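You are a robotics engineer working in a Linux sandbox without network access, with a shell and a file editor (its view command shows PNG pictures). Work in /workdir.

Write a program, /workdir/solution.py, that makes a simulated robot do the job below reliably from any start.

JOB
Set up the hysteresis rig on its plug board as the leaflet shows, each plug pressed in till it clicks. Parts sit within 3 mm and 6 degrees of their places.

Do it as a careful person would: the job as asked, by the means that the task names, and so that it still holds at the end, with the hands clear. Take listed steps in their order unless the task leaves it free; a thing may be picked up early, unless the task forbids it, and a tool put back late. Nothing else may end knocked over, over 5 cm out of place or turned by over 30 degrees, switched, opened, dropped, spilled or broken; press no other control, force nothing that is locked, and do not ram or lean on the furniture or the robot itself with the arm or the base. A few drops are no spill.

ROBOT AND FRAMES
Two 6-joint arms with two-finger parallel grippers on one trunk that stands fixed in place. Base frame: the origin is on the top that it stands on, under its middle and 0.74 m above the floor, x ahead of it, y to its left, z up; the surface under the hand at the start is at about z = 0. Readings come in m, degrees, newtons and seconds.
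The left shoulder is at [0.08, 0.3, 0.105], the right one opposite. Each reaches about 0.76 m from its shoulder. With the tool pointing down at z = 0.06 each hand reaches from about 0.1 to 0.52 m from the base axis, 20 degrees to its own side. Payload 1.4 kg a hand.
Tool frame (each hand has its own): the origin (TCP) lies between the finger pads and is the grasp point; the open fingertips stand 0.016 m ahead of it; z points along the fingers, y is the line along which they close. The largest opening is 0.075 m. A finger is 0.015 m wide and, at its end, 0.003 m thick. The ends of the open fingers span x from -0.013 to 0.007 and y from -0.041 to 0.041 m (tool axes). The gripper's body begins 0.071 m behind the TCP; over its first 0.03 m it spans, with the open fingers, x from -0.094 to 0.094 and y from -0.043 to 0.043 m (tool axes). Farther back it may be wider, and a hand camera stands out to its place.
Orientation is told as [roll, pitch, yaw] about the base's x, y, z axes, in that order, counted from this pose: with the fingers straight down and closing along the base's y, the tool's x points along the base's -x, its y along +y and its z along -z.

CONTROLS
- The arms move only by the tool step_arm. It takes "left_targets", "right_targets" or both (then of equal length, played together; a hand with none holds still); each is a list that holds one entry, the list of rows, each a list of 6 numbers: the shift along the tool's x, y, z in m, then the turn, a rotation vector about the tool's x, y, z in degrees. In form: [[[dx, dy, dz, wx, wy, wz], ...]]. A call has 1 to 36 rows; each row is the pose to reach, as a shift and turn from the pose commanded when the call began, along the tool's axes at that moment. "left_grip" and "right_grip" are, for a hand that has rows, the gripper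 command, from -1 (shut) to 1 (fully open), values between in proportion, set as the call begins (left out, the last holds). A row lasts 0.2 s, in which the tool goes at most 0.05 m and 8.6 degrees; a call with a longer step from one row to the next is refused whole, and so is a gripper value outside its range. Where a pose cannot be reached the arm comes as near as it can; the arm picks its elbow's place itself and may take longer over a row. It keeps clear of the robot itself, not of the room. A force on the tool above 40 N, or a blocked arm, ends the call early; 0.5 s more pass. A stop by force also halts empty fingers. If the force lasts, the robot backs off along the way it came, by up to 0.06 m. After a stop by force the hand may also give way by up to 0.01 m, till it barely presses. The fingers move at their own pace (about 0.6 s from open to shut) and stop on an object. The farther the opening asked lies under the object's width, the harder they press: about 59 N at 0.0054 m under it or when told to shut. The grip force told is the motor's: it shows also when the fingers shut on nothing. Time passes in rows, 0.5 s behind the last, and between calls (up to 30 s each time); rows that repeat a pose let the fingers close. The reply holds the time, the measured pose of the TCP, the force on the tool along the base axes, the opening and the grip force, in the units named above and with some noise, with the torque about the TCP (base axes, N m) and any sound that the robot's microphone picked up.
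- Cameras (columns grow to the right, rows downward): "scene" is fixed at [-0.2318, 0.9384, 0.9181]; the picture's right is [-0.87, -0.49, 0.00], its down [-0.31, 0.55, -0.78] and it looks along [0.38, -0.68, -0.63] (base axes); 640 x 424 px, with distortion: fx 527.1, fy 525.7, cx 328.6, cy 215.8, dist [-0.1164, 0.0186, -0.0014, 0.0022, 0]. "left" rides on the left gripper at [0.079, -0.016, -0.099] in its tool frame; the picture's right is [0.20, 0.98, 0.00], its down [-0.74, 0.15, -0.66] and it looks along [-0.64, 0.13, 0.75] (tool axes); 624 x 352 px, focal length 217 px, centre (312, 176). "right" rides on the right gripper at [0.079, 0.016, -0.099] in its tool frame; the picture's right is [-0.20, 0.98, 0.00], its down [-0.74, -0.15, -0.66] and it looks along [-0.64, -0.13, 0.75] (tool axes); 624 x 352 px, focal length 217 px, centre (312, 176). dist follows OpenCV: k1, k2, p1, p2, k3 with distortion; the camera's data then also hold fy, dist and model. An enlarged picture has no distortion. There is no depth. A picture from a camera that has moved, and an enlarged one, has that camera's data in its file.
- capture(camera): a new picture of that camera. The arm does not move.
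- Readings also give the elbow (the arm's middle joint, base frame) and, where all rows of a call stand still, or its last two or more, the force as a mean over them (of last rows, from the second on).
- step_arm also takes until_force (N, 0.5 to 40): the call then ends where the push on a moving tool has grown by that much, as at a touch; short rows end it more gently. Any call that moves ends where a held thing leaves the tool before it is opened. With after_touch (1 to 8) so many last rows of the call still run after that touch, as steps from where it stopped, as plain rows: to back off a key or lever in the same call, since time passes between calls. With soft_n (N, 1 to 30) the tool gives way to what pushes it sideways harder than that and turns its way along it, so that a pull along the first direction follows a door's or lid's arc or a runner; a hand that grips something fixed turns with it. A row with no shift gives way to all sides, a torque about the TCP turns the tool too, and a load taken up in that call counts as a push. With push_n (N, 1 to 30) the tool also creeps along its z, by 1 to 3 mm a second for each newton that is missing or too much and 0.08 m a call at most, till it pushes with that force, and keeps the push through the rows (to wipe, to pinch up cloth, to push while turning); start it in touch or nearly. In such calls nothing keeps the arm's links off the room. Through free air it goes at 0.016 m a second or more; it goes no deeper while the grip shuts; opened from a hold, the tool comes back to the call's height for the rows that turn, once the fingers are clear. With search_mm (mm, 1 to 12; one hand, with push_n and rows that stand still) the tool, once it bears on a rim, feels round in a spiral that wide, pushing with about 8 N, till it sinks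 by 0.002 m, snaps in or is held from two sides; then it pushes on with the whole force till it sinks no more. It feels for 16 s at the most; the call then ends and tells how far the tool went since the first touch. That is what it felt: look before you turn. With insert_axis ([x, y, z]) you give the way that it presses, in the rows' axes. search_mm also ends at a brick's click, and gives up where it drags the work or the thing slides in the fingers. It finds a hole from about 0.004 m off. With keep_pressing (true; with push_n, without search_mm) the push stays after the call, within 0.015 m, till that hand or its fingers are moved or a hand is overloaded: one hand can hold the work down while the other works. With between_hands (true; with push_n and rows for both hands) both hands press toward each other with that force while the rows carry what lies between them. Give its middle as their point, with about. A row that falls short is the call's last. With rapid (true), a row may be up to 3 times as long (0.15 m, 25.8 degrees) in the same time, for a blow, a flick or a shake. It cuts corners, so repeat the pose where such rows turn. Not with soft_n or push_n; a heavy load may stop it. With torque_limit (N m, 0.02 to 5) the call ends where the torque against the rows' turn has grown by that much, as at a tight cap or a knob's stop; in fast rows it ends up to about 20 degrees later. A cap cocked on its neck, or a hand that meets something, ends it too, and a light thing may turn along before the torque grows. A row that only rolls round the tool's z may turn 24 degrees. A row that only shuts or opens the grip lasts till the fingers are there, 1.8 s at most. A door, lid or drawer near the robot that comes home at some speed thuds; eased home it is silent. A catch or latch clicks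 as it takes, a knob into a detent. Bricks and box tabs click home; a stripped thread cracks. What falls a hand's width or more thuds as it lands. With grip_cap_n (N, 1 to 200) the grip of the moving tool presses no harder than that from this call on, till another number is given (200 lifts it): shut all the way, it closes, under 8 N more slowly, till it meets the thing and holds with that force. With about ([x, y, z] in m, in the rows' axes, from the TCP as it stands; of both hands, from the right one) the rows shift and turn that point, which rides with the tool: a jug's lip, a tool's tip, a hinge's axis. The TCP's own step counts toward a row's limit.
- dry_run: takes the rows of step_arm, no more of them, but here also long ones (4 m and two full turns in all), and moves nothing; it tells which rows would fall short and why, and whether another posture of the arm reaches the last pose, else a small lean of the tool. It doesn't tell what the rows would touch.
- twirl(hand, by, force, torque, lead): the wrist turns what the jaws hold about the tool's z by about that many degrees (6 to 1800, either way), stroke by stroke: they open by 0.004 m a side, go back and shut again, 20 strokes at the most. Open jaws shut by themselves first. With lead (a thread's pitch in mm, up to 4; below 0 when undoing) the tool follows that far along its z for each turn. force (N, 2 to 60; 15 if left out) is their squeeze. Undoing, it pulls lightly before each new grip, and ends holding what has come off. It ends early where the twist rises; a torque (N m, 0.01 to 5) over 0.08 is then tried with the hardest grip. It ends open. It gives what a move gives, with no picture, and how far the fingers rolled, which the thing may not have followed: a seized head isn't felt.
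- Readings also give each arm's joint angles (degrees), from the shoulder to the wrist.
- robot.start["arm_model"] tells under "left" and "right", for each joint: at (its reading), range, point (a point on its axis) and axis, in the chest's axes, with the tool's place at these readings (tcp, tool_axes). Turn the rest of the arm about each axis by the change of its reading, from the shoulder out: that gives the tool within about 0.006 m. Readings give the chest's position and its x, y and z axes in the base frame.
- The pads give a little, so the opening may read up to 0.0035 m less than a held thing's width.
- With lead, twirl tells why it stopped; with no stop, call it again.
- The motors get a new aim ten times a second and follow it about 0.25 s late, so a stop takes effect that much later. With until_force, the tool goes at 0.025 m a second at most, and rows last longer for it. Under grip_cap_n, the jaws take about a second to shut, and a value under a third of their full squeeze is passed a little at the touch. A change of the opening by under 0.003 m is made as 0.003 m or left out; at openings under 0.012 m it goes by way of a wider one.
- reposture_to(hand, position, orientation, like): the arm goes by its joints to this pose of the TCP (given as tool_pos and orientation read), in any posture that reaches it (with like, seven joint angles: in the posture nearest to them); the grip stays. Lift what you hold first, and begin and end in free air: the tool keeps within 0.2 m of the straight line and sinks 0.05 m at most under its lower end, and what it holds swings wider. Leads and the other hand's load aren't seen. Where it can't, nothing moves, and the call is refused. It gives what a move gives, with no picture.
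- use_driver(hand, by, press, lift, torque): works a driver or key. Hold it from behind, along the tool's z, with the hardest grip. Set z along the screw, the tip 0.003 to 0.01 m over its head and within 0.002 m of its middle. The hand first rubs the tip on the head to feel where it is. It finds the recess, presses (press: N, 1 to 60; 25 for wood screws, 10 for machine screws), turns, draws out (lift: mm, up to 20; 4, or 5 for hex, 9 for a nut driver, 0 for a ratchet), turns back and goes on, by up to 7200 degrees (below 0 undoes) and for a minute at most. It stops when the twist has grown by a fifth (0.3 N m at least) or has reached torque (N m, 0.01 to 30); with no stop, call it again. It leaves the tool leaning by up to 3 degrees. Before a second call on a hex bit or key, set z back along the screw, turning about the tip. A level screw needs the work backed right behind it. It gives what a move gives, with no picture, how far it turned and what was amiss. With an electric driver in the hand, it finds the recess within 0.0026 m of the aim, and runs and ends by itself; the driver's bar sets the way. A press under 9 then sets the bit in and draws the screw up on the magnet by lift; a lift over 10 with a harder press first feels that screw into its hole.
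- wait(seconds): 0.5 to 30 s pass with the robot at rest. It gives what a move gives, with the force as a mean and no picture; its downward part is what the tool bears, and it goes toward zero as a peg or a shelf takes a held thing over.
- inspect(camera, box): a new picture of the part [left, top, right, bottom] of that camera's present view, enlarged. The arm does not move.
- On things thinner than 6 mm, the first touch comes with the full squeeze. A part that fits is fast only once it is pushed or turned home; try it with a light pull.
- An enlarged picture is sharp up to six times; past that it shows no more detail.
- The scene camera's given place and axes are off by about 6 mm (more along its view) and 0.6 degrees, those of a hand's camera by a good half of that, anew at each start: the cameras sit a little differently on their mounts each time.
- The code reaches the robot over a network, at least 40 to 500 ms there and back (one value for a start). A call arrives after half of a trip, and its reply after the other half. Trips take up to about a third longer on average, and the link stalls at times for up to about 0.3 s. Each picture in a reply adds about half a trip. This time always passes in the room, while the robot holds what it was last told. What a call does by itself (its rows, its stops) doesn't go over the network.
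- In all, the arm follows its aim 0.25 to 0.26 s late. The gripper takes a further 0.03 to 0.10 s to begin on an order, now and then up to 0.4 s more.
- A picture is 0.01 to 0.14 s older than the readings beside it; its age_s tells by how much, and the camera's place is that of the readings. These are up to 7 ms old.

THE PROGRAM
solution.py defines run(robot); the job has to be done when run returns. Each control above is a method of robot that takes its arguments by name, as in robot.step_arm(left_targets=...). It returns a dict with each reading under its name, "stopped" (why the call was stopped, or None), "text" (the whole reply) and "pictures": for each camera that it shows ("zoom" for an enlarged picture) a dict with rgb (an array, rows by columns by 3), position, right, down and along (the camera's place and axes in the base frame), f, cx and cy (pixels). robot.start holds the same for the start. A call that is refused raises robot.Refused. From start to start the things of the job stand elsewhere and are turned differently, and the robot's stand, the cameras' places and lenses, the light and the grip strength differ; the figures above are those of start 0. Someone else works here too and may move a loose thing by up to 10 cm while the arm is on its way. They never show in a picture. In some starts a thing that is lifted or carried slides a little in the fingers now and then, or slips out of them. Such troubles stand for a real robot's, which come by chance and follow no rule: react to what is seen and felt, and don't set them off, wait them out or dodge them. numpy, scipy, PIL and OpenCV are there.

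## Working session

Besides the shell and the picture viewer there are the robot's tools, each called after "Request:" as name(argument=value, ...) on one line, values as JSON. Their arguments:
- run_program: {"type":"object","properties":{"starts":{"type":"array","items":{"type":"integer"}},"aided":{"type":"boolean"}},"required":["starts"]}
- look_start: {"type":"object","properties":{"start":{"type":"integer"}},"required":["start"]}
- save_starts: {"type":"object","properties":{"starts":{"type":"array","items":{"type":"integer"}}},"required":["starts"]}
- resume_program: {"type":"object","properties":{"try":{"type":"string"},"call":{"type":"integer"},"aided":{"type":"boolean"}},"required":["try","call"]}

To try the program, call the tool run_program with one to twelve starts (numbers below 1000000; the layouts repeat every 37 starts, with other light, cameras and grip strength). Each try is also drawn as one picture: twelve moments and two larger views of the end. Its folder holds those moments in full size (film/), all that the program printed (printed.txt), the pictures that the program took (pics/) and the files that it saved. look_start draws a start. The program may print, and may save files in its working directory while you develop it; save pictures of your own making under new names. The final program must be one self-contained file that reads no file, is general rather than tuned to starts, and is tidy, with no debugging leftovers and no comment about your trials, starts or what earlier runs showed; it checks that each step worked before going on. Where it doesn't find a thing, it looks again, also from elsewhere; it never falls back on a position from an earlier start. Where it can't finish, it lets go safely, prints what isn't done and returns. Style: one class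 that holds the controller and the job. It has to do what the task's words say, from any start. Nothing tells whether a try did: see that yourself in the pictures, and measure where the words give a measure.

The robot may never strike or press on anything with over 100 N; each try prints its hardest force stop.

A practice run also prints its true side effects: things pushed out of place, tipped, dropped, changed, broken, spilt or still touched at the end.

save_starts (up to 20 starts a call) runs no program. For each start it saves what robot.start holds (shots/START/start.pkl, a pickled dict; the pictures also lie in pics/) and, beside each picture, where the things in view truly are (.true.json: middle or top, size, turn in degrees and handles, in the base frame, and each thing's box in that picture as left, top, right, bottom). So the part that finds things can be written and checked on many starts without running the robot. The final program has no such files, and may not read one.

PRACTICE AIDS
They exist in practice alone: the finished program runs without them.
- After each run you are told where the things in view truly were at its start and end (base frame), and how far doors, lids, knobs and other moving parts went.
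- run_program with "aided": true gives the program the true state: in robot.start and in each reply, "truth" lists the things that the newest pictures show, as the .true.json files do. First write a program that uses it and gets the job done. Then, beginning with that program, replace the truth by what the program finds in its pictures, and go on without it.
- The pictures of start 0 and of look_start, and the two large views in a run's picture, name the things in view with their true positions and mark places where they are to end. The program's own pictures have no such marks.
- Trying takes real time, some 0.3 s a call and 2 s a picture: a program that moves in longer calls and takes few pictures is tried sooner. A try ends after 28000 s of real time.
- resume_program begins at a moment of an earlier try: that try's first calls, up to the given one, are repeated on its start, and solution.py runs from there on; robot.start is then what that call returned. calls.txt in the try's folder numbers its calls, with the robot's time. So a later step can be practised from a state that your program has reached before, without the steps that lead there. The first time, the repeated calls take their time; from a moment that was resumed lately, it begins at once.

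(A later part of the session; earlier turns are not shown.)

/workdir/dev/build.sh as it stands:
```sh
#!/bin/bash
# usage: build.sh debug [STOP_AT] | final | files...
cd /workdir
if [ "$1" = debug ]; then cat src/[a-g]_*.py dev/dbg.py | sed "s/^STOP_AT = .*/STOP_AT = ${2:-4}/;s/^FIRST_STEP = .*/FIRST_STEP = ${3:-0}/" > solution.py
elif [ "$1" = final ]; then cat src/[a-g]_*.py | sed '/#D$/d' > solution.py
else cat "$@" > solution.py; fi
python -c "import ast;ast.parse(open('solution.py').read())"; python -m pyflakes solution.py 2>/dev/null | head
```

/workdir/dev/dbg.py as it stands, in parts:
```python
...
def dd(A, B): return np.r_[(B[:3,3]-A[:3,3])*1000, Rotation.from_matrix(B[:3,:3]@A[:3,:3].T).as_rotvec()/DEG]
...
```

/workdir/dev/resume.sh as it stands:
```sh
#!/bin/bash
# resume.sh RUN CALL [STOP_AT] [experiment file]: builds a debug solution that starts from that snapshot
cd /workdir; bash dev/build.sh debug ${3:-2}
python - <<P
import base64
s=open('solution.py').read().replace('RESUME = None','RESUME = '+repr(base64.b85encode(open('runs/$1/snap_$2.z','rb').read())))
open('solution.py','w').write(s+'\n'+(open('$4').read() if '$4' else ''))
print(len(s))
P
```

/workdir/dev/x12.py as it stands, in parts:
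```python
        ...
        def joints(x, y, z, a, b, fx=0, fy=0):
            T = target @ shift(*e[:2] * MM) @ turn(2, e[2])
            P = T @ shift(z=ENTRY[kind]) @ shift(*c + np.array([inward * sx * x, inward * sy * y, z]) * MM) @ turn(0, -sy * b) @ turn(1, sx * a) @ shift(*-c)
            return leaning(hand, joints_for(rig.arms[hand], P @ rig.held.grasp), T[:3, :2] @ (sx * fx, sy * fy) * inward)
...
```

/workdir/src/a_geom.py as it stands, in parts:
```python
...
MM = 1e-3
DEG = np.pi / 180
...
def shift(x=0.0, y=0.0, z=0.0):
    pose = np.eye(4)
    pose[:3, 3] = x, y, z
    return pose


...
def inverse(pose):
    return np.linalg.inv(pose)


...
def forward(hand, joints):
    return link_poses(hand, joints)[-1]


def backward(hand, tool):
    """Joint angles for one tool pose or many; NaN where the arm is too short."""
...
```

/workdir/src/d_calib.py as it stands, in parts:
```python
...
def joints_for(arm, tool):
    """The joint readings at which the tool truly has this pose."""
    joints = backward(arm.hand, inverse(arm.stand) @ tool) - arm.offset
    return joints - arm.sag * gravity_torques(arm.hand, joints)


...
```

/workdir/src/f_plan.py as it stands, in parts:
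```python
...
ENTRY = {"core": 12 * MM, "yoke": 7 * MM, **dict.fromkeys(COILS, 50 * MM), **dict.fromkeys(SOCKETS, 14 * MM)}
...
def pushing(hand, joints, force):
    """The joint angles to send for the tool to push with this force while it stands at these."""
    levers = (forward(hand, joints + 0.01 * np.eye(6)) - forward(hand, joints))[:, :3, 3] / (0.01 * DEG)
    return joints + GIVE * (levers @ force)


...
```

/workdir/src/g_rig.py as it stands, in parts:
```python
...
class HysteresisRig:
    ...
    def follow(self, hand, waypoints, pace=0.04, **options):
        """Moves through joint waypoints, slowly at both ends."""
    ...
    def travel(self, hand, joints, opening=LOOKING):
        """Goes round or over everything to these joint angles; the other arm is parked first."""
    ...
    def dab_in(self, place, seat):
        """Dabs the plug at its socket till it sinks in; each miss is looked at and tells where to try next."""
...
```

```bash
cd /workdir; cat src/c_vision.py; sed -n 1,80p src/d_calib.py
```

```text
# ---------------------------------------------------------------- pictures and colours

TONE_LOW, TONE_STEP, TONE_COUNT = np.array([-1, -1.2, 0]), np.array([0.02, 0.04, 0.04]), (115, 75, 32)


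def label_table():
    tones = TONE_LOW + TONE_STEP * (np.moveaxis(np.indices(TONE_COUNT), 0, -1) + 0.5)
    distances = [np.min([(((tones - tone) / (0.06, 0.09, 0.14)) ** 2).sum(-1) for tone in own], 0) for own in PALETTE.values()]
    return np.argmin(distances, 0).astype(np.uint8)


LABEL_TABLE = label_table()


def labelled(rgb, cast, gain=1.0):
    colours = cv2.GaussianBlur(rgb.astype(np.float32), (0, 0), 1.0) / cast.astype(np.float32)
    colours *= 0.8 / max(np.percentile(colours[::4, ::4].max(2), 88), 120)
    red, green, blue = np.moveaxis(np.log(colours + 0.04), 2, 0)
    tones = red - green, (red + green) / 2 - blue, gain * colours.max(2)
    return LABEL_TABLE[tuple(np.clip((tone - low) / step, 0, count - 1).astype(int)
                             for tone, low, step, count in zip(tones, TONE_LOW, TONE_STEP, TONE_COUNT))]


def colour_cast(views):
    """The camera's cast, from the commonest greenish colour where the table is."""
    spots = np.mgrid[0.1:0.5:0.01, -0.5:0.5:0.01, 0:1].reshape(3, -1).T
    colours = []
    for view in views:
        pixels, depth = project(view, carry(inverse(view.pose), spots))
        colours.append(sample(view.blurred, pixels[None])[0, in_picture(view, pixels) & (depth > 0.1)])
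    colours = np.concatenate(colours) + 1.0
    ratios = (colours / colours[:, 1:2])[colours[:, 1] > 100]
    ratios = ratios[(abs(ratios - TABLE_COLOUR) < 0.13).all(1)]
    trials = ratios[::len(ratios) // 200 + 1]
    near = abs(ratios - trials[:, None]).max(2) < 0.02
    return ratios[near[near.sum(1).argmax()]].mean(0) / TABLE_COLOUR


def paint(view, solids, margin):
    """Marks the pixels that these solids cover as unseen."""
    mask = np.zeros_like(view.labels)
    for solid in solids:
        pixels, depth = project(view, carry(inverse(view.pose), solid.corners))
        if depth.min() > 0.02:
            cv2.fillConvexPoly(mask, cv2.convexHull(pixels.round().astype(np.int32)), 1)
    size = 2 * round(margin * view.f / 0.12) + 1
    view.labels[cv2.dilate(mask, np.ones((size, size), np.uint8)) > 0] = LABEL["unseen"]


def lit_for(view, shape):
    """The view as it is labelled for this shape: a white thing may lie in the hand's shadow."""
    return Record(**{**vars(view), "labels": view.pale}) if shape.colours[0] == LABEL["white"] else view


def labels_at(view, pixels):
    height, width = view.labels.shape
    column, row = np.moveaxis(np.clip(pixels, -1, 9999).round().astype(int), -1, 0)
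    inside = (column >= 0) & (column < width) & (row >= 0) & (row < height)
    return np.where(inside, view.labels[row % height, column % width], LABEL["unseen"])


# ---------------------------------------------------------------- fitting shapes to pictures

GRAZING = 0.22  # A face seen flatter than this mirrors what lies behind it, so that its far edge does not show.
SWELLING = 0.15 * MM


def project(view, points):
    """Pixels and depths of points given in the camera's frame."""
    depth = np.maximum(points[..., 2], 1e-3)
    return points[..., :2] / depth[..., None] * view.f + view.centre, depth


def sample(image, pixels):
    flat = pixels.reshape(-1, pixels.shape[-2], 2).astype(np.float32)
    values = cv2.remap(image, flat, None, cv2.INTER_LINEAR, borderMode=cv2.BORDER_REPLICATE)
    return values.reshape(pixels.shape[:-1] + image.shape[2:])


def in_picture(view, pixels, border=3):
    return (pixels > border).all(-1) & (pixels < np.array(view.image.shape[1::-1]) - 1 - border).all(-1)


def features(view, shape, pose, obstacles):
    """The edges and marks of a shape that this view shows: points, directions, outward normals (shape's frame), kinds."""
    relative = inverse(view.pose) @ pose
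    eye = inverse(relative)[:3, 3]
    point, along, a, b, radius = np.split(shape.edges, (3, 6, 9, 12), axis=1)
    sight = unit(eye - point)
    face_a, face_b = (sight * a).sum(1), (sight * b).sum(1)
    outline = face_a * face_b < 0
    normal = unit(np.cross(along, sight))
    normal *= np.sign((normal * (a + b)).sum(1, keepdims=True))
    crease = unit(a * np.where(face_a < GRAZING, 4, 1)[:, None] + b * np.where(face_b < GRAZING, 4, 1)[:, None])
    point = point + radius * np.where(outline[:, None], normal, crease)
    keep = np.maximum(face_a, face_b) > GRAZING
    marks = shape.marks[unit(eye - shape.marks[:, :3])[:, 2] > 0.3]
    found = Record(point=np.r_[point[keep], marks[:, :3]], along=np.r_[along[keep], marks[:, 3:6]],
                   normal=np.r_[normal[keep], np.cross(marks[:, 3:6], (0, 0, 1))],
                   kind=np.r_[np.where(outline, OUTLINE, CREASE)[keep], marks[:, 6]],
                   colour=np.r_[shape.colours[keep], np.full(len(marks), shape.colours[0])])
    pixels, depth = project(view, carry(relative, found.point))
    keep = in_picture(view, pixels) & (depth > 0.03)
    beside = found.point + found.normal * 0.3 * MM * (found.kind == OUTLINE)[:, None]
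    keep[keep] = ~hidden(eye, beside[keep], shape.solids, -0.1 * MM, 3 * MM * (radius.max() > 0))
    keep[keep] = ~hidden(view.pose[:3, 3], carry(pose, found.point[keep]), obstacles, 0.7 * MM, 4 * MM)
    return Record(**{name: values[keep] for name, values in vars(found).items()})


def match(view, found, relative, reach):
    """Looks for each feature within reach of where it should be: where it is, across which direction, and how clearly."""
    pixels, depth = project(view, carry(relative, found.point))
    tangent = unit(project(view, carry(relative, found.point + found.along * 0.1 * MM))[0] - pixels)
    across = tangent[:, ::-1] * (1, -1)
    outward = project(view, carry(relative, found.point + found.normal * 0.1 * MM))[0] - pixels
    across *= np.where((across * outward).sum(1) < 0, -1, 1)[:, None]
    span = max(2.0, reach * view.f / np.median(depth))
    step = max(0.6, span / 12)
    count = int(np.ceil(span / step))
    offsets = np.arange(-count - 4, count + 5) * step
    line = pixels[:, None] + offsets[:, None] * across[:, None]
    image = view.image if step < 1.5 else view.blurred
    profile = sum(sample(image, line + k * max(step, 1) * tangent[:, None]) / 765 for k in (-1, 0, 1))
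    grey = profile.mean(2)
    level = 2 * grey.mean(1, keepdims=True) + 0.25
    slope = (profile[:, 4:-2] - profile[:, 2:-4]) / level[..., None]
    kind = found.kind[:, None]
    response = np.where(kind == DARK_LINE, (np.minimum(grey[:, :-6], grey[:, 6:]) * 0.5 + (grey[:, :-6] + grey[:, 6:]) / 4
                                            - grey[:, 3:-3]) / level,
                        np.where(kind == DARK_INSIDE, slope.mean(2), np.sqrt((slope ** 2).mean(2))))
    strength = response[:, 1:-1] * ((response[:, 1:-1] >= response[:, :-2]) & (response[:, 1:-1] > response[:, 2:]))
    strength = np.maximum(strength, 0)
    alike = labels_at(view, line) == found.colour[:, None]
    plain = (found.kind != OUTLINE)[:, None] | (found.colour == LABEL["metal"])[:, None]
    inside, outside = alike[:, :-8] | plain, alike[:, 8:] & ~plain
    preference = np.where(inside, np.where(outside, 0.4, 1), 0.15)
    best = (np.sqrt(strength * preference) * np.exp(-0.5 * (offsets[4:-4] / span) ** 2)).argmax(1)
    rows = np.arange(len(best))
    low, peak, high = (response[rows, best + k] for k in range(3))
    offset = offsets[4:-4][best] + step * np.clip((high - low) / (2 * (2 * peak - low - high) + 1e-9), -0.5, 0.5)
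    pixels = pixels + offset[:, None] * across
    around = (labels_at(view, pixels + 30 * outward) == found.colour) & (labels_at(view, pixels - 80 * outward) == found.colour)
    fitting = np.where(found.kind >= DARK_INSIDE, 0.1 + 0.9 * around, 0.4 + 0.6 * inside[rows, best])
    clear = np.clip((strength[rows, best] - 0.008) / 0.03, 0, 1) * in_picture(view, pixels, 1) * fitting
    return Record(point=found.point, pixel=pixels, across=across, clear=clear, edge=found.kind <= CREASE,
                  weight=np.where((found.kind == CREASE) | (found.colour == LABEL["metal"]), 0.4, 1.0))


def normal_equations(view, matches, relative, tolerance):
    """Information, gradient and share of agreeing matches for a small motion of the shape in its own frame."""
    camera = carry(relative, matches.point)
    pixels, depth = project(view, camera)
    scale = depth / view.f
    error = ((matches.pixel - pixels) * matches.across).sum(1) * scale
    push = np.c_[matches.across, -(matches.across * camera[:, :2]).sum(1) / depth] @ relative[:3, :3]
    jacobian = np.c_[push, np.cross(matches.point, push)]
    noise = np.hypot(0.15 * MM, 0.3 * scale)
    agree = matches.clear * np.maximum(0, 1 - (error / np.maximum(tolerance, 4 * noise)) ** 2) ** 2
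    weight = agree * matches.weight / noise ** 2 * min(1, 40 / len(error))
    # Light and blur move all of a shape's edges in or out alike, so its size tells little about its distance.
    common = weight * matches.edge / np.sqrt(weight @ matches.edge + SWELLING ** -2)
    weighted = jacobian.T * weight - np.outer(common @ jacobian, common)
    return weighted @ jacobian, weighted @ error, agree @ matches.weight, matches.weight.sum()


def fit(views, shape, pose, prior, reaches, obstacles=(), slack=None, anchor=None):
    """Moves a shape until its edges lie on those of the pictures.

    prior is the information about the anchor pose (the first pose if none is given), reaches are the search ranges
    of the rounds in millimetres, and slack is the information about each view's own pose.
    """
    anchor = pose if anchor is None else anchor
    information, agreeing, total, seen_from = np.zeros((6, 6)), 0, 0, None
    tracks = [Record(view=view, back=inverse(view.pose), play=np.zeros(6)) for view in views]
    for reach in reaches:
        if seen_from is None or apart(seen_from, pose)[0] > 2 * MM or apart(seen_from, pose)[1] > 3:
            seen_from = pose
            for track in tracks:
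                track.found = features(track.view, shape, pose, list(obstacles) + track.view.obstacles)
            showing = [track for track in tracks if len(track.found.point) > 5]
        for track in showing:
            track.matches = match(track.view, track.found, track.back @ pose @ pose_of(track.play), reach * MM)
        for tolerance in (1.4, 0.7):
            information, gradient, agreeing, total = np.zeros((6, 6)), np.zeros(6), 0, 0
            for track in showing:
                h, g, good, count = normal_equations(track.view, track.matches, track.back @ pose @ pose_of(track.play),
                                                     tolerance * reach * MM)
                if slack is not None:
                    track.h, track.g = h, g + h @ track.play
                    h, g = loosened(h, slack), track.g - h @ np.linalg.solve(h + slack, track.g)
                information, gradient, agreeing, total = information + h, gradient + g, agreeing + good, total + count
            step = np.linalg.solve(information + prior, gradient + prior @ twist_of(inverse(pose) @ anchor))
            pose = pose @ pose_of(step)
            for track in showing if slack is not None else ():
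                track.play = np.linalg.solve(track.h + slack, track.g - track.h @ step)
    return Record(pose=pose, information=information, count=total, score=agreeing / (total + 5))


def adjoint(pose):
    """Takes a small motion from the pose's own frame to the frame that it is given in."""
    rotation = pose[:3, :3]
    return np.block([[rotation, np.cross(pose[:3, 3], rotation.T).T], [np.zeros((3, 3)), rotation]])


def colour_share(views, shape, pose, obstacles):
    """How much of the shape's visible surface has the shape's colour, and on how many points that rests."""
    points, own, count = carry(pose, shape.inner), 0, 0
    for view in views:
        labels = labels_at(view, project(view, carry(inverse(view.pose), points))[0])
        seen = (labels != LABEL["unseen"]) & ~hidden(view.pose[:3, 3], points, obstacles)
        seen &= ~hidden(view.pose[:3, 3], points, placed(shape.solids, pose), short=6 * MM)
        own, count = own + (labels[seen] == shape.colours[0]).sum(), count + seen.sum()
    return own / max(count, 1), count


def refit(view, shape, pose, frame, millimetres, degrees, obstacles, rng):
    """The best fit in one view near a pose that is known to so much along and about the frame's axes."""
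    view, local = lit_for(view, shape), inverse(frame) @ pose
    information = stiffness(millimetres, degrees)
    prior = adjoint(local).T @ information @ adjoint(local)
    reach = np.clip(1.5 * np.max(millimetres), 2, 6)

    def merit(trial):
        step = twist_of(inverse(pose) @ trial.pose)
        return trial.score - 0.003 * step @ prior @ step

    trials = [fit([view], shape, pose, prior, (reach, 0.6 * reach, 1.5, 1), obstacles)]
    while len(trials) < (6 if max(map(merit, trials)) > 0.6 else 30):
        start = frame @ pose_of(rng.normal(0, 1.1, 6) * np.diag(information) ** -0.5) @ local
        trials.append(fit([view], shape, start, prior, (min(reach, 3), 2, 1.5, 1), obstacles, anchor=pose))
    found = max(trials, key=merit)
    found.share = colour_share([view], shape, found.pose, obstacles)[0]
    return found


# ---------------------------------------------------------------- where the hands truly are

STAND_SPREAD = np.r_[5 * MM, 5 * MM, 5 * MM, 1.5 * DEG, 1.5 * DEG, 0.5 * DEG]
OFFSET_SPREAD = 2.0
SAG, SAG_SPREAD = np.array([0, 0.05, 0.06, 0.22, 0.9, 0]), np.array([0, 0.04, 0.05, 0.2, 0.5, 0])
MOUNT_SPREAD = np.r_[4 * MM, 4 * MM, 5 * MM, 0.35 * DEG, 0.35 * DEG, 0.35 * DEG]
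ERROR_COUNT = 42


def arm_errors(errors, hand):
    """The stand's pose, the joints' offsets and sag, and the camera's shift, from errors counted in their spreads."""
    own = errors[6 + 18 * HANDS.index(hand):]
    return Record(hand=hand, stand=pose_of(errors[:6] * STAND_SPREAD), offset=own[:6] * OFFSET_SPREAD,
                  sag=SAG + own[6:12] * SAG_SPREAD, mount=pose_of(own[12:18] * MOUNT_SPREAD))


def true_links(arm, joints):
    """Where the links and the tool truly are at these joint readings."""
    return [arm.stand @ link for link in link_poses(arm.hand, joints + arm.offset + arm.sag * gravity_torques(arm.hand, joints))]


def true_tool(arm, joints):
    return true_links(arm, joints)[-1]


def joints_for(arm, tool):
    """The joint readings at which the tool truly has this pose."""
    joints = backward(arm.hand, inverse(arm.stand) @ tool) - arm.offset
    return joints - arm.sag * gravity_torques(arm.hand, joints)


def calibrate(errors, slabs, sightings, mounts):
    """The errors and the slabs' places that best explain the sightings of the slabs."""
    names = list(slabs)
    groups = []
    for hand, name in itertools.product(HANDS, names):
        own = [s for s in sightings if (s.hand, s.name) == (hand, name)]
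        if own:
            groups.append((hand, name, *(np.array([getattr(s, key) for s in own]) for key in ("joints", "seen", "root"))))

    def places(x):
        return {name: slabs[name] @ shift(*step[:2] * 0.1) @ turn(2, step[2] * 20)
                for name, step in zip(names, x[ERROR_COUNT:].reshape(-1, 3))}

    def misses(x):
        arms, place, result = {hand: arm_errors(x, hand) for hand in HANDS}, places(x), []
        for hand, name, joints, seen, root in groups:
            miss = inverse(place[name]) @ true_tool(arms[hand], joints) @ mounts[hand] @ arms[hand].mount @ seen
            twist = np.c_[miss[:, :3, 3], (miss - miss.swapaxes(1, 2))[:, (2, 0, 1), (1, 2, 0)] / 2]
            result.append((root @ twist[..., None])[..., 0])
        return np.concatenate(result)

    x = np.r_[errors, np.zeros(3 * len(names))]
    for bound in (300, 30, 10, 5, 4, 4):
        miss = misses(x)
        weight = np.repeat(1 / (1 + (miss ** 2).sum(1) / bound ** 2), 6)
        jacobian = np.stack([(misses(x + step) - miss).ravel() * 1e3 for step in np.eye(len(x)) * 1e-3], 1)
        x = x - np.linalg.solve((jacobian.T * weight) @ jacobian + np.eye(len(x)), jacobian.T @ (weight * miss.ravel()) + x)
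    return x[:ERROR_COUNT], places(x), np.linalg.norm(misses(x), axis=1)
```

```bash
cd /workdir; bash dev/sum.sh 032 | cut -c1-200; cat dev/sum.sh dev/tr.sh dev/show.py dev/crop.py
```

```text
== 032_start1

0 SNAP 0 survey
82 pick link r cost=2.37 on=block -> cost=1.03 on=board m m m p16+ placed
149 pick link r cost=2.3 on=block -> cost=1 on=board p13+ placed
181 pick link r cost=2.3 on=block -> cost=1 on=board m p13+ placed
220 pick link r cost=8.99 on=None -> cost=7.09 on=None
254 pick link r cost=5.24 on=None -> cost=1.9 on=board p25- p25- p25- placed
330 pick link r cost=2.3 on=board -> cost=1 on=board
344 TROUBLE the board is not where it was
347 SNAP 242 survey
393 TROUBLE the arm fell short
394 SNAP 282 survey
442 TROUBLE the arm fell short
443 SNAP 326 survey
493 TROUBLE the arm fell short
== 032_start2

0 SNAP 0 survey
79 pick link r cost=5.23 on=block -> cost=2.15 on=board p19+ placed
144 pick link r cost=2.37 on=block -> cost=1.03 on=board p16+ placed
176 pick link r cost=2.32 on=block -> cost=1.01 on=board p13+ placed
205 pick link l cost=12.4 on=None -> cost=11.1 on=None
257 pick link r cost=8.23 on=None -> cost=4.61 on=block m placed
299 pick link r cost=2.32 on=block -> cost=1.01 on=board p13+ placed
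332 pick link r cost=12.8 on=None -> cost=9.75 on=None
365 pick link r cost=8.22 on=None
372 TROUBLE the link plug is not where it was
372 SNAP 229 survey
449 pick link r cost=10.2 on=None
480 TROUBLE the link plug is not where it was
482 SNAP 308 survey
559 pick link r cost=11.6 on=None -> cost=9.72 on=None
608 pick link r cost=8.22 on=None -> cost=4.6 on=block m placed
645 pick link r cost=2.3 on=block -> cost=1 on=board p13+ placed
675 pick white r cost=13.4 on=None -> cost=11.5 on=None
708 pick white r cost=9.98 on=None -> cost=5.94 on=block m m placed
754 pick white l cost=3.41 on=block
768 TROUBLE the fuse plug is not where it was
771 SNAP 503 survey -> cost=1.54 on=board m p16- p13+ placed
901 pick yellow r cost=3.36 on=block -> cost=1.53 on=board p16+ placed
942 pick orange r cost=2.3 on=block -> cost=1 on=board m m m m p19- placed
991 pick green r cost=12.7 on=None -> cost=9.7 on=None
1021 pick green r cost=8.2 on=None -> cost=4.59 on=block placed
1054 pick green r cost=2.3 on=block -> cost=1 on=board p13+ placed
1085 pick core l cost=2.62 on=None -> cost=1.01 on=board t placed
1126 pick red l cost=3.91 on=None -> cost=2.19 on=board
1152 TROUBLE the red coil does not show in the fingers
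== 032_start5

0 SNAP 0 survey
76 pick link r cost=5.27 on=block -> cost=2.22 on=board p22+ placed
145 pick link r cost=2.37 on=block -> cost=1.03 on=board p13+ placed
180 pick link r cost=8.3 on=None -> cost=6.75 on=None
215 pick link r cost=4.9 on=None -> cost=1.29 on=board m m m m m m m m m m m m m m m m m m
323 TROUBLE the link plug does not go in
325 SNAP 237 survey
397 TROUBLE the arm was stopped: stopped in row 6 (right hand): the held thing left the tool; the commanded pose is now the measured one
398 SNAP 309 survey
470 pick link r cost=10.3 on=None -> cost=8.75 on=None
523 pick link r cost=6.9 on=None -> cost=3.29 on=board m m m m m m m m m m m m m m m m m m
640 TROUBLE the link plug does not go in
642 SNAP 494 survey -> cost=4.93 on=block placed
750 pick link r cost=2.32 on=block -> cost=1.01 on=board m p13+ placed
789 pick link r cost=10.9 on=None -> cost=8.43 on=None
837 pick link r cost=6.54 on=None -> cost=5.55 on=None
870 pick link l cost=4.04 on=None -> cost=1.74 on=board m m m m m m m m m m m m m m m m m m
990 TROUBLE the link plug does not go in
== 032_start6

0 SNAP 0 survey
80 pick link r cost=7.17 on=block -> cost=5.87 on=block placed
141 pick link l cost=5.23 on=block -> cost=2.19 on=board p13+ placed
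192 pick link r cost=2.56 on=block -> cost=4.59 on=block placed
224 pick link r cost=2.56 on=block -> cost=1.24 on=board p19+ placed
254 pick link r cost=2.37 on=block -> cost=1.03 on=board p16+ placed
287 pick link r cost=2.37 on=block -> cost=1.03 on=board m m m m p16+ placed
338 pick link r cost=11.6 on=None -> cost=9.72 on=None
379 pick link r cost=8.22 on=None -> cost=4.61 on=block placed
412 pick link r cost=2.32 on=block -> cost=1.01 on=board p13+ placed
442 pick white r cost=7.61 on=block -> cost=6.31 on=block placed
469 pick white l cost=5.23 on=block -> cost=2.39 on=board m m m m m m m m m m m m m p9+ placed
571 pick yellow r cost=10.5 on=None -> cost=7.46 on=None
607 pick yellow l cost=5.95 on=None -> cost=1.48 on=board m m m m m m m m m m m m m m m m m m
736 TROUBLE the yellow resistor plug does not go in
738 SNAP 503 survey -> cost=3.48 on=board m m m m m m m m m m m m m m m m m m
936 TROUBLE the yellow resistor plug does not go in
938 SNAP 662 survey
1050 TROUBLE a part had to be put aside
1050 SNAP 749 survey
1129 pick yellow r cost=9.88 on=None -> cost=5.84 on=block m placed
1181 pick yellow l cost=4.33 on=block -> cost=1.89 on=board m m p13+ placed
1228 pick orange r cost=10.4 on=None -> cost=7.77 on=None
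1271 pick orange r cost=5.6 on=None -> cost=1.99 on=board p25- p25- p25- placed
1350 pick orange r cost=2.36 on=board
1363 TROUBLE the orange resistor plug is not where it was
#!/bin/bash
# sum.sh RUNPREFIX: one line per transfer
for d in /workdir/runs/$1*; do echo "== $(basename $d)"; awk '
/ pick /{printf "\n%s pick %s %s %s %s", $1,$3,substr($4,6,1),$5,$NF}
/^[0-9]+ place /{printf " -> %s %s", $4,$5}
/ miss /{printf " m"}
/ tipped /{printf " t"}
/ press /{printf " p%s%s", substr($3,7), ($4=="clicked=True"?"+":"-")}
/ placed /{printf " placed"}
/ TROUBLE /{printf "\n%s", $0}
/SNAP.*survey/{printf "\n%s", $0}
/Error/{printf "\n%s", $0}
END{print ""}' $d/trace.txt; done
#!/bin/bash
# tr.sh RUN [grep -v pattern]: compact trace
grep -v "${2:-  move\|  pict}" /workdir/runs/$1/trace.txt | cut -c1-${3:-170}
exec(open('/workdir/dev/rl.py').read())
L=loadrun(sys.argv[1]);ks=[int(a) for a in sys.argv[2:]]
ims=[]
for k in ks:
    im=overlay(getview(L,k),2 if len(ks)<=2 else 1.25);cv2.putText(im,str(k),(5,20),0,.7,(0,0,255),2);ims.append(im)
mont(ims,1 if len(ks)<=2 else 2,'f')
exec(open('/workdir/dev/rl.py').read())
# crop.py RUN S k...: overlay crops round the held part's foot, raw beside overlay
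L=loadrun(sys.argv[1]);S=float(sys.argv[2]);ims=[]
for k in map(int,sys.argv[3:]):
    v=getview(L,k);f=next(f for f in v.fits if f['kind'] in PART_COUNTS)
    c,_=project(v,carry(inverse(v.pose)@f['pose'],np.zeros((1,3))));c=((c[0]+.5)*S).astype(int)
    o=overlay(v,S);fits=v.fits;v.fits=[];r=overlay(v,S)
    for im in (r,o):
        im=cv2.getRectSubPix(im,(600,420),(float(c[0]),float(c[1])));cv2.putText(im,str(k),(5,20),0,.7,(0,0,255),2);ims.append(im)
mont(ims,2,'f')
```

```bash
cd /workdir; awk '$1>=232 && $1<=275' runs/032_start5/trace.txt | grep -v "  pict\| fit" | cut -c1-170 | head -60; echo; awk '$1>=272 && $1<=305' runs/032_start1/trace.txt | grep -v "  pict" | cut -c1-170 | head -60
```

```text
234   move r 19  [-0.3 -0.1  0.1 -0.7 -0.4  0.5] F [-2.3  1.2  0.4] w35.0  
236   move r 5  [ 0.  -0.4  1.  -0.5 -0.3  0.2] F [-0.2 -0.4  1.5] w35.0  
236 line up distance=0.116 angle=0.103
238   move r 5 T [-0.   0.5 -0.4 -0.2  0.   0. ] F [0.5 0.1 0.2] w35.0  
239   move r 4 T [-0.5  1.   6.3  1.4  0.4 -0. ] F [-0.7 -1.8  5.6] w35.0  
239 feel height=7 lag=6.33
239 miss aimed=[0. 0. 0.] at=[ 0.5  0.2 -0.3] off=[-0.1  0.6 -1.5]
241   move r 3 T [-0.   0.3 -0.1  0.9  0.4 -0.1] F [ 0.7 -0.6 -1.9] w35.0  
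242   move r 5 T [ 0.1  0.8  0.2 -0.3 -0.   0.1] F [ 0.6 -0.3  1. ] w35.0  
244   move r 4 T [ 0.1  0.7  4.   0.9 -0.   0. ] F [ 1.3 -0.6  3.4] w35.0  
244 feel height=7 lag=4.04
244 miss aimed=[-0.7 -0.3  0.1] at=[ 0.1 -0.3  0.1] off=[-2.6  0.2 -1. ]
245   move r 3 T [-0.9  0.7  0.4  0.8  0.4  0. ] F [ 0.6  0.  -1.9] w35.0  
247   move r 5 T [-0.2  0.   0.6 -0.1  0.1  0.1] F [-1.6  0.7  0.2] w35.0  
248   move r 4 T [0.4 1.  5.1 1.  0.  0.2] F [-0.5 -0.3  3.3] w35.0  
248 feel height=7 lag=5.07
248 miss aimed=[-1.1 -0.7  0.2] at=[ 0.2 -0.2  0.5] off=[-1.9  0.2 -1.1]
250   move r 3 T [-0.5  1.1 -0.1  0.9  0.3  0.3] F [-0.1  0.1 -3. ] w35.0  
252   move r 5 T [-0.8  1.   0.5 -0.3 -0.2  0.2] F [-0.2 -0.2  0.7] w35.0  
253   move r 4 T [-0.7  2.4  3.9  0.7 -0.4  0.3] F [-0.4 -0.5  4.2] w35.0  
253 feel height=7 lag=3.89
253 miss aimed=[-1.6 -0.8 -0. ] at=[ 0.2 -0.1  0.3] off=[-2.8 -0.1 -0.8]
254   move r 3 T [-0.7  2.4 -1.   0.6 -0.1  0.3] F [ 1.3 -0.2 -2.7] w35.0  
256   move r 5 T [-0.6  0.3 -0.4 -0.3  0.1 -0.1] F [-1.2  0.6  0.4] w35.0  
258   move r 4 T [-0.8  2.3  5.5  1.4 -0.2  0.2] F [1.5 0.5 2.1] w35.0  
258 feel height=7 lag=5.51
258 miss aimed=[-1.5 -0.8 -0.2] at=[ 0.2 -0.2 -0.2] off=[-1.3 -0.  -1.5]
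259   move r 3 T [-0.3  1.1 -0.1  0.8  0.2 -0. ] F [-0.7  0.2 -1.2] w35.0  
261   move r 5 T [-0.5 -0.1  0.7 -0.1  0.1  0.2] F [-2.5  0.3  0.8] w35.0  
262   move r 4 T [-0.1  2.8  7.4  1.5 -0.2  0.4] F [-0.2 -0.9  4.7] w35.0  
262 feel height=7 lag=7.41
262 miss aimed=[-1.7 -0.9 -0. ] at=[-0.8 -1.8  0.2] off=[ 1.1 -0.  -1.6]
264   move r 3 T [-1.5  0.7  0.5  0.7  0.3  0.3] F [-0.1 -0.4 -2.2] w35.0  
265   move r 5  [-1.1  0.5  2.3 -0.2 -0.3  0.3] F [-1.7  0.7  0.9] w35.0  
265 line up distance=0.75 angle=0.177
268   move r 5 T [-0.2  0.4 -1.  -0.1  0.1  0.1] F [1.7 0.5 0.6] w35.0  
269   move r 4 T [ 0.8  0.4  3.9  0.9 -0.4  0.1] F [ 0.4 -0.1  3. ] w35.0  
269 feel height=7 lag=3.92
269 miss aimed=[1.8 1.2 0.1] at=[ 0.4  0.1 -0.1] off=[-2.7 -0.3 -1. ]
270   move r 3 T [-0.1  0.7 -0.8  0.8  0.1  0. ] F [ 0.   0.2 -2.3] w35.0  
272   move r 5 T [-1.  -0.2 -0.3  0.1 -0.  -0. ] F [-3.2  0.5  0.2] w35.0  
274   move r 4 T [-0.5  3.1  7.2  2.  -0.2  0.3] F [-0.4 -1.9  5. ] w35.0  
274 feel height=7 lag=7.21
274 miss aimed=[ 1.9  1.4 -0.3] at=[ 3.4  1.8 -0.3] off=[ 1.1 -0.1 -2.1]
275   move r 3 T [-0.6  1.2  0.1  1.   0.3  0. ] F [ 1.3  0.2 -0.9] w35.0  

272   move r 4 T [-0.6  0.2  1.3  0.   0.2  0.1] F [0.3 1.6 0.9] w44.8  
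273   move r 1 T [ 0.4 -0.5  1.4 -0.2 -0.3  0.2] F [ 0.1  0.6 -0.2] w35.0  
273  fit 83  link 0.57 n43 c1.00 [-5.   3.8  0.2  0.  -0.1  0.2]
276   move r 4  [ 0.9  0.4 -0.4 -0.1 -0.4  0.2] F [ 0.6  0.4 -1.7] w35.0  
276  fit 84 held(-0.04) link 0.71 n59 c1.00 [ 0.  -0.  -0.  -0.2  0.1  0. ]
276 place link cost=1.9 on=board goal=True pose=[327 -99  26] z[0. 0. 1.] x[ 0.1 -1.   0. ] tool=[ 328 -108   44] z[-0.   0.6 -0.8] x[-0.   0.8  0.6]
276 SNAP 185 insert
280   move r 17  [ 0.5 -0.8  0.1 -0.6 -0.2  0.2] F [-0.6  0.4  1.8] w35.0  
280  fit 85 held(-0.00) link 0.66 n59 c0.33 [-0.   0.   0.1  0.1  0.   0. ]
280  fit 85  board 0.70 n73 c1.00 [ 1.5 -0.3 -0.3  0.1 -0.2  0.2]
282   move r 5  [-1.  -1.6  0.3 -0.3 -0.2  0.1] F [0.4 0.6 1.7] w35.0  
282  fit 86 held(0.01) link 0.65 n59 c0.33 [0.  0.  0.1 0.1 0.  0. ]
282  fit 86  board 0.72 n75 c1.00 [ 0.6 -0.2 -0.3  0.1 -0.2  0.1]
282 line up distance=0.283 angle=0.0858
284   move r 5 T [-0.5 -0.6 -0.2 -0.2 -0.4  0. ] F [-1.1  0.   0.6] w35.0  
286   move r 4 T [-0.5  0.4  2.6  0.3 -0.5  0. ] F [-0.4 -0.8  2.5] w35.0  
286 feel height=7 lag=2.58
287   move r 2 T [-0.4  0.8  3.8  0.7 -0.4  0. ] F [ 0.  -2.7  6.7] w35.0  
287 feel height=3 lag=3.85
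288   move r 4 T [-0.3  0.7  7.2  1.2 -0.2 -0. ] F [-0.5 -9.8 13. ] w35.0  
290   move r 3 T [-0.2  2.  10.3  2.2  0.3  0.3] F [ -3.  -12.8  16.5] w35.0  
291   move r 3 T [ 0.2  4.3 13.8  2.9  0.2  0.3] F [-1.3 -9.9 16. ] w35.0  
292   move r 3 T [ 0.2  5.6 16.   3.   0.3  0.2] F [-2.4 -4.1 23.5] w35.0  
293   move r 2 T [-0.9  5.4 16.1  2.9  0.9  0.2] F [-0.4 -3.4 27.4] w35.0  
294   move r 2 T [-2.1  5.1 17.2  2.9  1.2  0.2] F [ 1.5 -6.  35. ] w35.0  
294 press depth=25 clicked=False force=[ 1.5 -6.  35. ] lag=17.2
296   move r 4 T [ 0.3  0.6  2.7  0.8 -0.   0.3] F [ 0.3 -4.6  2.1] w35.0  
297   move r 1 T [ 0.5  0.2  2.8  0.8 -0.   0.3] F [ 0.9 -0.1 -0.1] w50.2  
299   move r 5  [ 1.3 -0.3 -1.3  0.1  0.2 -0.4] F [-0.9  1.2 -1.5] w50.2  
299  fit 87  board 0.78 n106 c1.00 [ 0.4 -0.2  0.1  0.2 -0.1  0.2]
299  fit 87  link 0.74 n49 c0.36 [ 0.2 -0.   2.4  0.1  0.1 -0.1]
301   move r 4  [-1.1 -0.4 -1.3  0.2  0.3  0. ] F [2.7 0.4 0.4] w0.0  
302   move r 3 T [-0.2  0.6  1.9  0.3 -0.1 -0. ] F [ 0.4 -0.5  1.4] w0.0  
303   move r 4 T [-0.5  2.3  6.5  1.6  0.1  0. ] F [-0.3 -2.3  6.3] w0.0  
305   move r 3 T [-0.5  3.9 10.5  2.7 -0.1  0.1] F [-0.7 -3.8  8. ] w0.0  
```

```bash
cd /workdir; cat > dev/x15.py <<'E'
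def jac(hand, q):
    T = forward(hand, q); Ts = forward(hand, q + 0.01*np.eye(6))
    return np.array([np.r_[t[:3,3]-T[:3,3], Rotation.from_matrix(t[:3,:3]@T[:3,:3].T).as_rotvec()] for t in Ts])/(0.01*DEG)
def show(rig, hand, ref, tag):
    r = rig.reply; q = rig.joints[hand]; W = np.r_[r[hand+'_force'], r[hand+'_ft_torque']]
    with np.printoptions(precision=2):
        print(tag, 'clk', rig.clicked, 'F', W[:3], 'off', dd(ref, rig.tool(hand)).round(1), 'dq', backward(hand, rig.aim[hand])-q, 'tau', -jac(hand, q)@W)
def experiment(rig):
    global GIVE
    place = rig.place; hand, part = rig.held.hand, rig.held.part
    seat, above = inverse(rig.slabs[place.on]) @ place.pose, shift(z=ENTRY[part.kind] + 0.018)
    rig.travel(hand, joints_for(rig.arms[hand], place.pose @ above @ rig.held.grasp)); rig.clicked = False
    target = rig.dab_in(place, seat)
    GIVE = np.array([0.16, 0.16, 0.16, 4.5, 5.7, 5.7])
    tool = target @ rig.held.grasp; q = joints_for(rig.arms[hand], shift(z=2*MM) @ tool); print(q)
    show(rig, hand, tool, 'in')
    for F in (4, 8, 12, 16, 20, 24, 28, 32):
        rig.follow(hand, [pushing(hand, q, np.array([0, 0, -F]))], 0.006, touching=True); show(rig, hand, tool, F)
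        if rig.clicked: break
    rig.follow(hand, [joints_for(rig.arms[hand], tool)], 0.008, touching=True); show(rig, hand, tool, 'off')
E
bash dev/resume.sh 032_start1 185 2 dev/x15.py
```

```text
309603
```

Request:
resume_program(try="032_start1", call=185)

```text
start 1: the program ran to its end; ended at 297 s after 13 calls; force stops 0; side effects: loop link2 is still touched; picture: runs/033_start1/film.png
truly, at the start (base frame, m): plug board middle [0.38, -0.094, 0.019], turned -86.0 degrees; ferrite core middle [0.446, 0.119, 0.043], turned 159.0 degrees; red coil middle [0.363, 0.267, 0.028], turned 80.0 degrees; blue coil middle [0.285, 0.288, 0.025], turned 87.0 degrees; ferrite yoke middle [0.245, 0.182, 0.019], turned 134.0 degrees; fuse plug middle [0.355, -0.442, 0.027], turned -90.0 degrees; yellow resistor plug middle [0.289, -0.39, 0.027], turned -90.0 degrees; orange resistor plug middle [0.352, -0.284, 0.009], turned -115.0 degrees; capacitor plug middle [0.42, -0.282, 0.009], turned -103.0 degrees; link plug middle [0.289, -0.338, 0.027], turned -90.0 degrees; link plug middle [0.289, -0.442, 0.027], turned -90.0 degrees; link plug middle [0.264, -0.517, 0.009], turned -75.0 degrees; link plug middle [0.421, -0.39, 0.027], turned -90.0 degrees; link plug middle [0.502, -0.325, 0.009], turned 4.0 degrees; plug block middle [0.355, -0.39, 0.01], turned -90.0 degrees; coil board middle [0.355, 0.19, 0.004], turned -90.0 degrees
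truly, at the end (base frame, m): plug board middle [0.38, -0.094, 0.019], turned -86.0 degrees; ferrite core middle [0.446, 0.119, 0.043], turned 159.0 degrees; red coil middle [0.363, 0.267, 0.028], turned 80.0 degrees; blue coil middle [0.285, 0.288, 0.025], turned 87.0 degrees; ferrite yoke middle [0.245, 0.182, 0.019], turned 134.0 degrees; fuse plug middle [0.355, -0.442, 0.027], turned -90.0 degrees; yellow resistor plug middle [0.289, -0.39, 0.027], turned -90.0 degrees; orange resistor plug middle [0.352, -0.284, 0.009], turned -115.0 degrees; capacitor plug middle [0.42, -0.282, 0.009], turned -103.0 degrees; link plug middle [0.426, -0.183, 0.034], turned 94.0 degrees; link plug middle [0.414, 0.001, 0.033], turned 94.0 degrees; link plug middle [0.328, -0.097, 0.033], turned -86.0 degrees; link plug middle [0.324, -0.037, 0.033], turned -86.0 degrees; link plug middle [0.502, -0.325, 0.009], turned 4.0 degrees; blue t-shirt middle [0.287, 0.473, 0.044], its own corners (two of the hem, then the upper outer ends) [[0.193, 0.464, 0.003], [0.297, 0.491, 0.002], [0.206, 0.344, 0.012], [0.218, 0.532, 0.001]], the middle of its top edge [0.397, 0.44, 0.005], 12% lying open; plug block middle [0.355, -0.39, 0.01], turned -90.0 degrees
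[  11.7    9.6  127.9   35.8  -37.9 -100.7]
in clk False F [-0.4 -2.2  6.1] off [-0.3  0.3  6.5  0.8  0.  -0. ] dq [ 0.13  0.4  -0.02 -0.24  0.76 -0.01] tau [ 0.46  1.59  1.12 -0.06  0.5  -0.02]
4 clk False F [ 2.6 -3.9  7.3] off [-0.1 -0.2  3.6  0.2 -0.2 -0.1] dq [ 0.08  0.52  0.08  0.47  3.21 -0.01] tau [1.46 2.09 2.25 0.46 0.43 0.07]
8 clk False F [-2.1 -3.6  9.7] off [-0.4 -0.1  1.7 -0.4  0.   0. ] dq [-0.15  0.46  0.38  0.83  5.7   0.09] tau [ 0.5   2.64  1.49 -0.16  1.11 -0.17]
12 clk False F [-1.7 -0.5 10.6] off [-0.3 -1.4  0.8 -0.8 -0.2 -0.2] dq [-0.06  0.86  0.28  1.56  8.34  0.2 ] tau [-0.26  2.94  2.03  0.04  1.64 -0.13]
16 clk False F [-1.5  0.9 15.3] off [-0.1 -1.7 -0.3 -1.2  0.2 -0.2] dq [-0.14  0.72  0.79  1.61 11.07  0.24] tau [-0.55  4.32  3.31  0.27  2.43 -0.09]
20 clk True F [ 1.4  5.2 16.3] off [ 0.  -3.2 -4.2 -2.2  0.1 -0.2] dq [-0.22  0.73  0.73  2.47 13.14  0.29] tau [-1.18  4.61  4.52  0.76  2.9   0.15]
off clk True F [ 1.3 -1.3  1.5] off [ 0.4  0.5 -0.4 -0.2 -0.2  0. ] dq [-0.18  0.02  0.02  0.2  -0.28  0.13] tau [ 0.62  0.44  0.64  0.18 -0.08  0.08]
done 3 cpu 4
```

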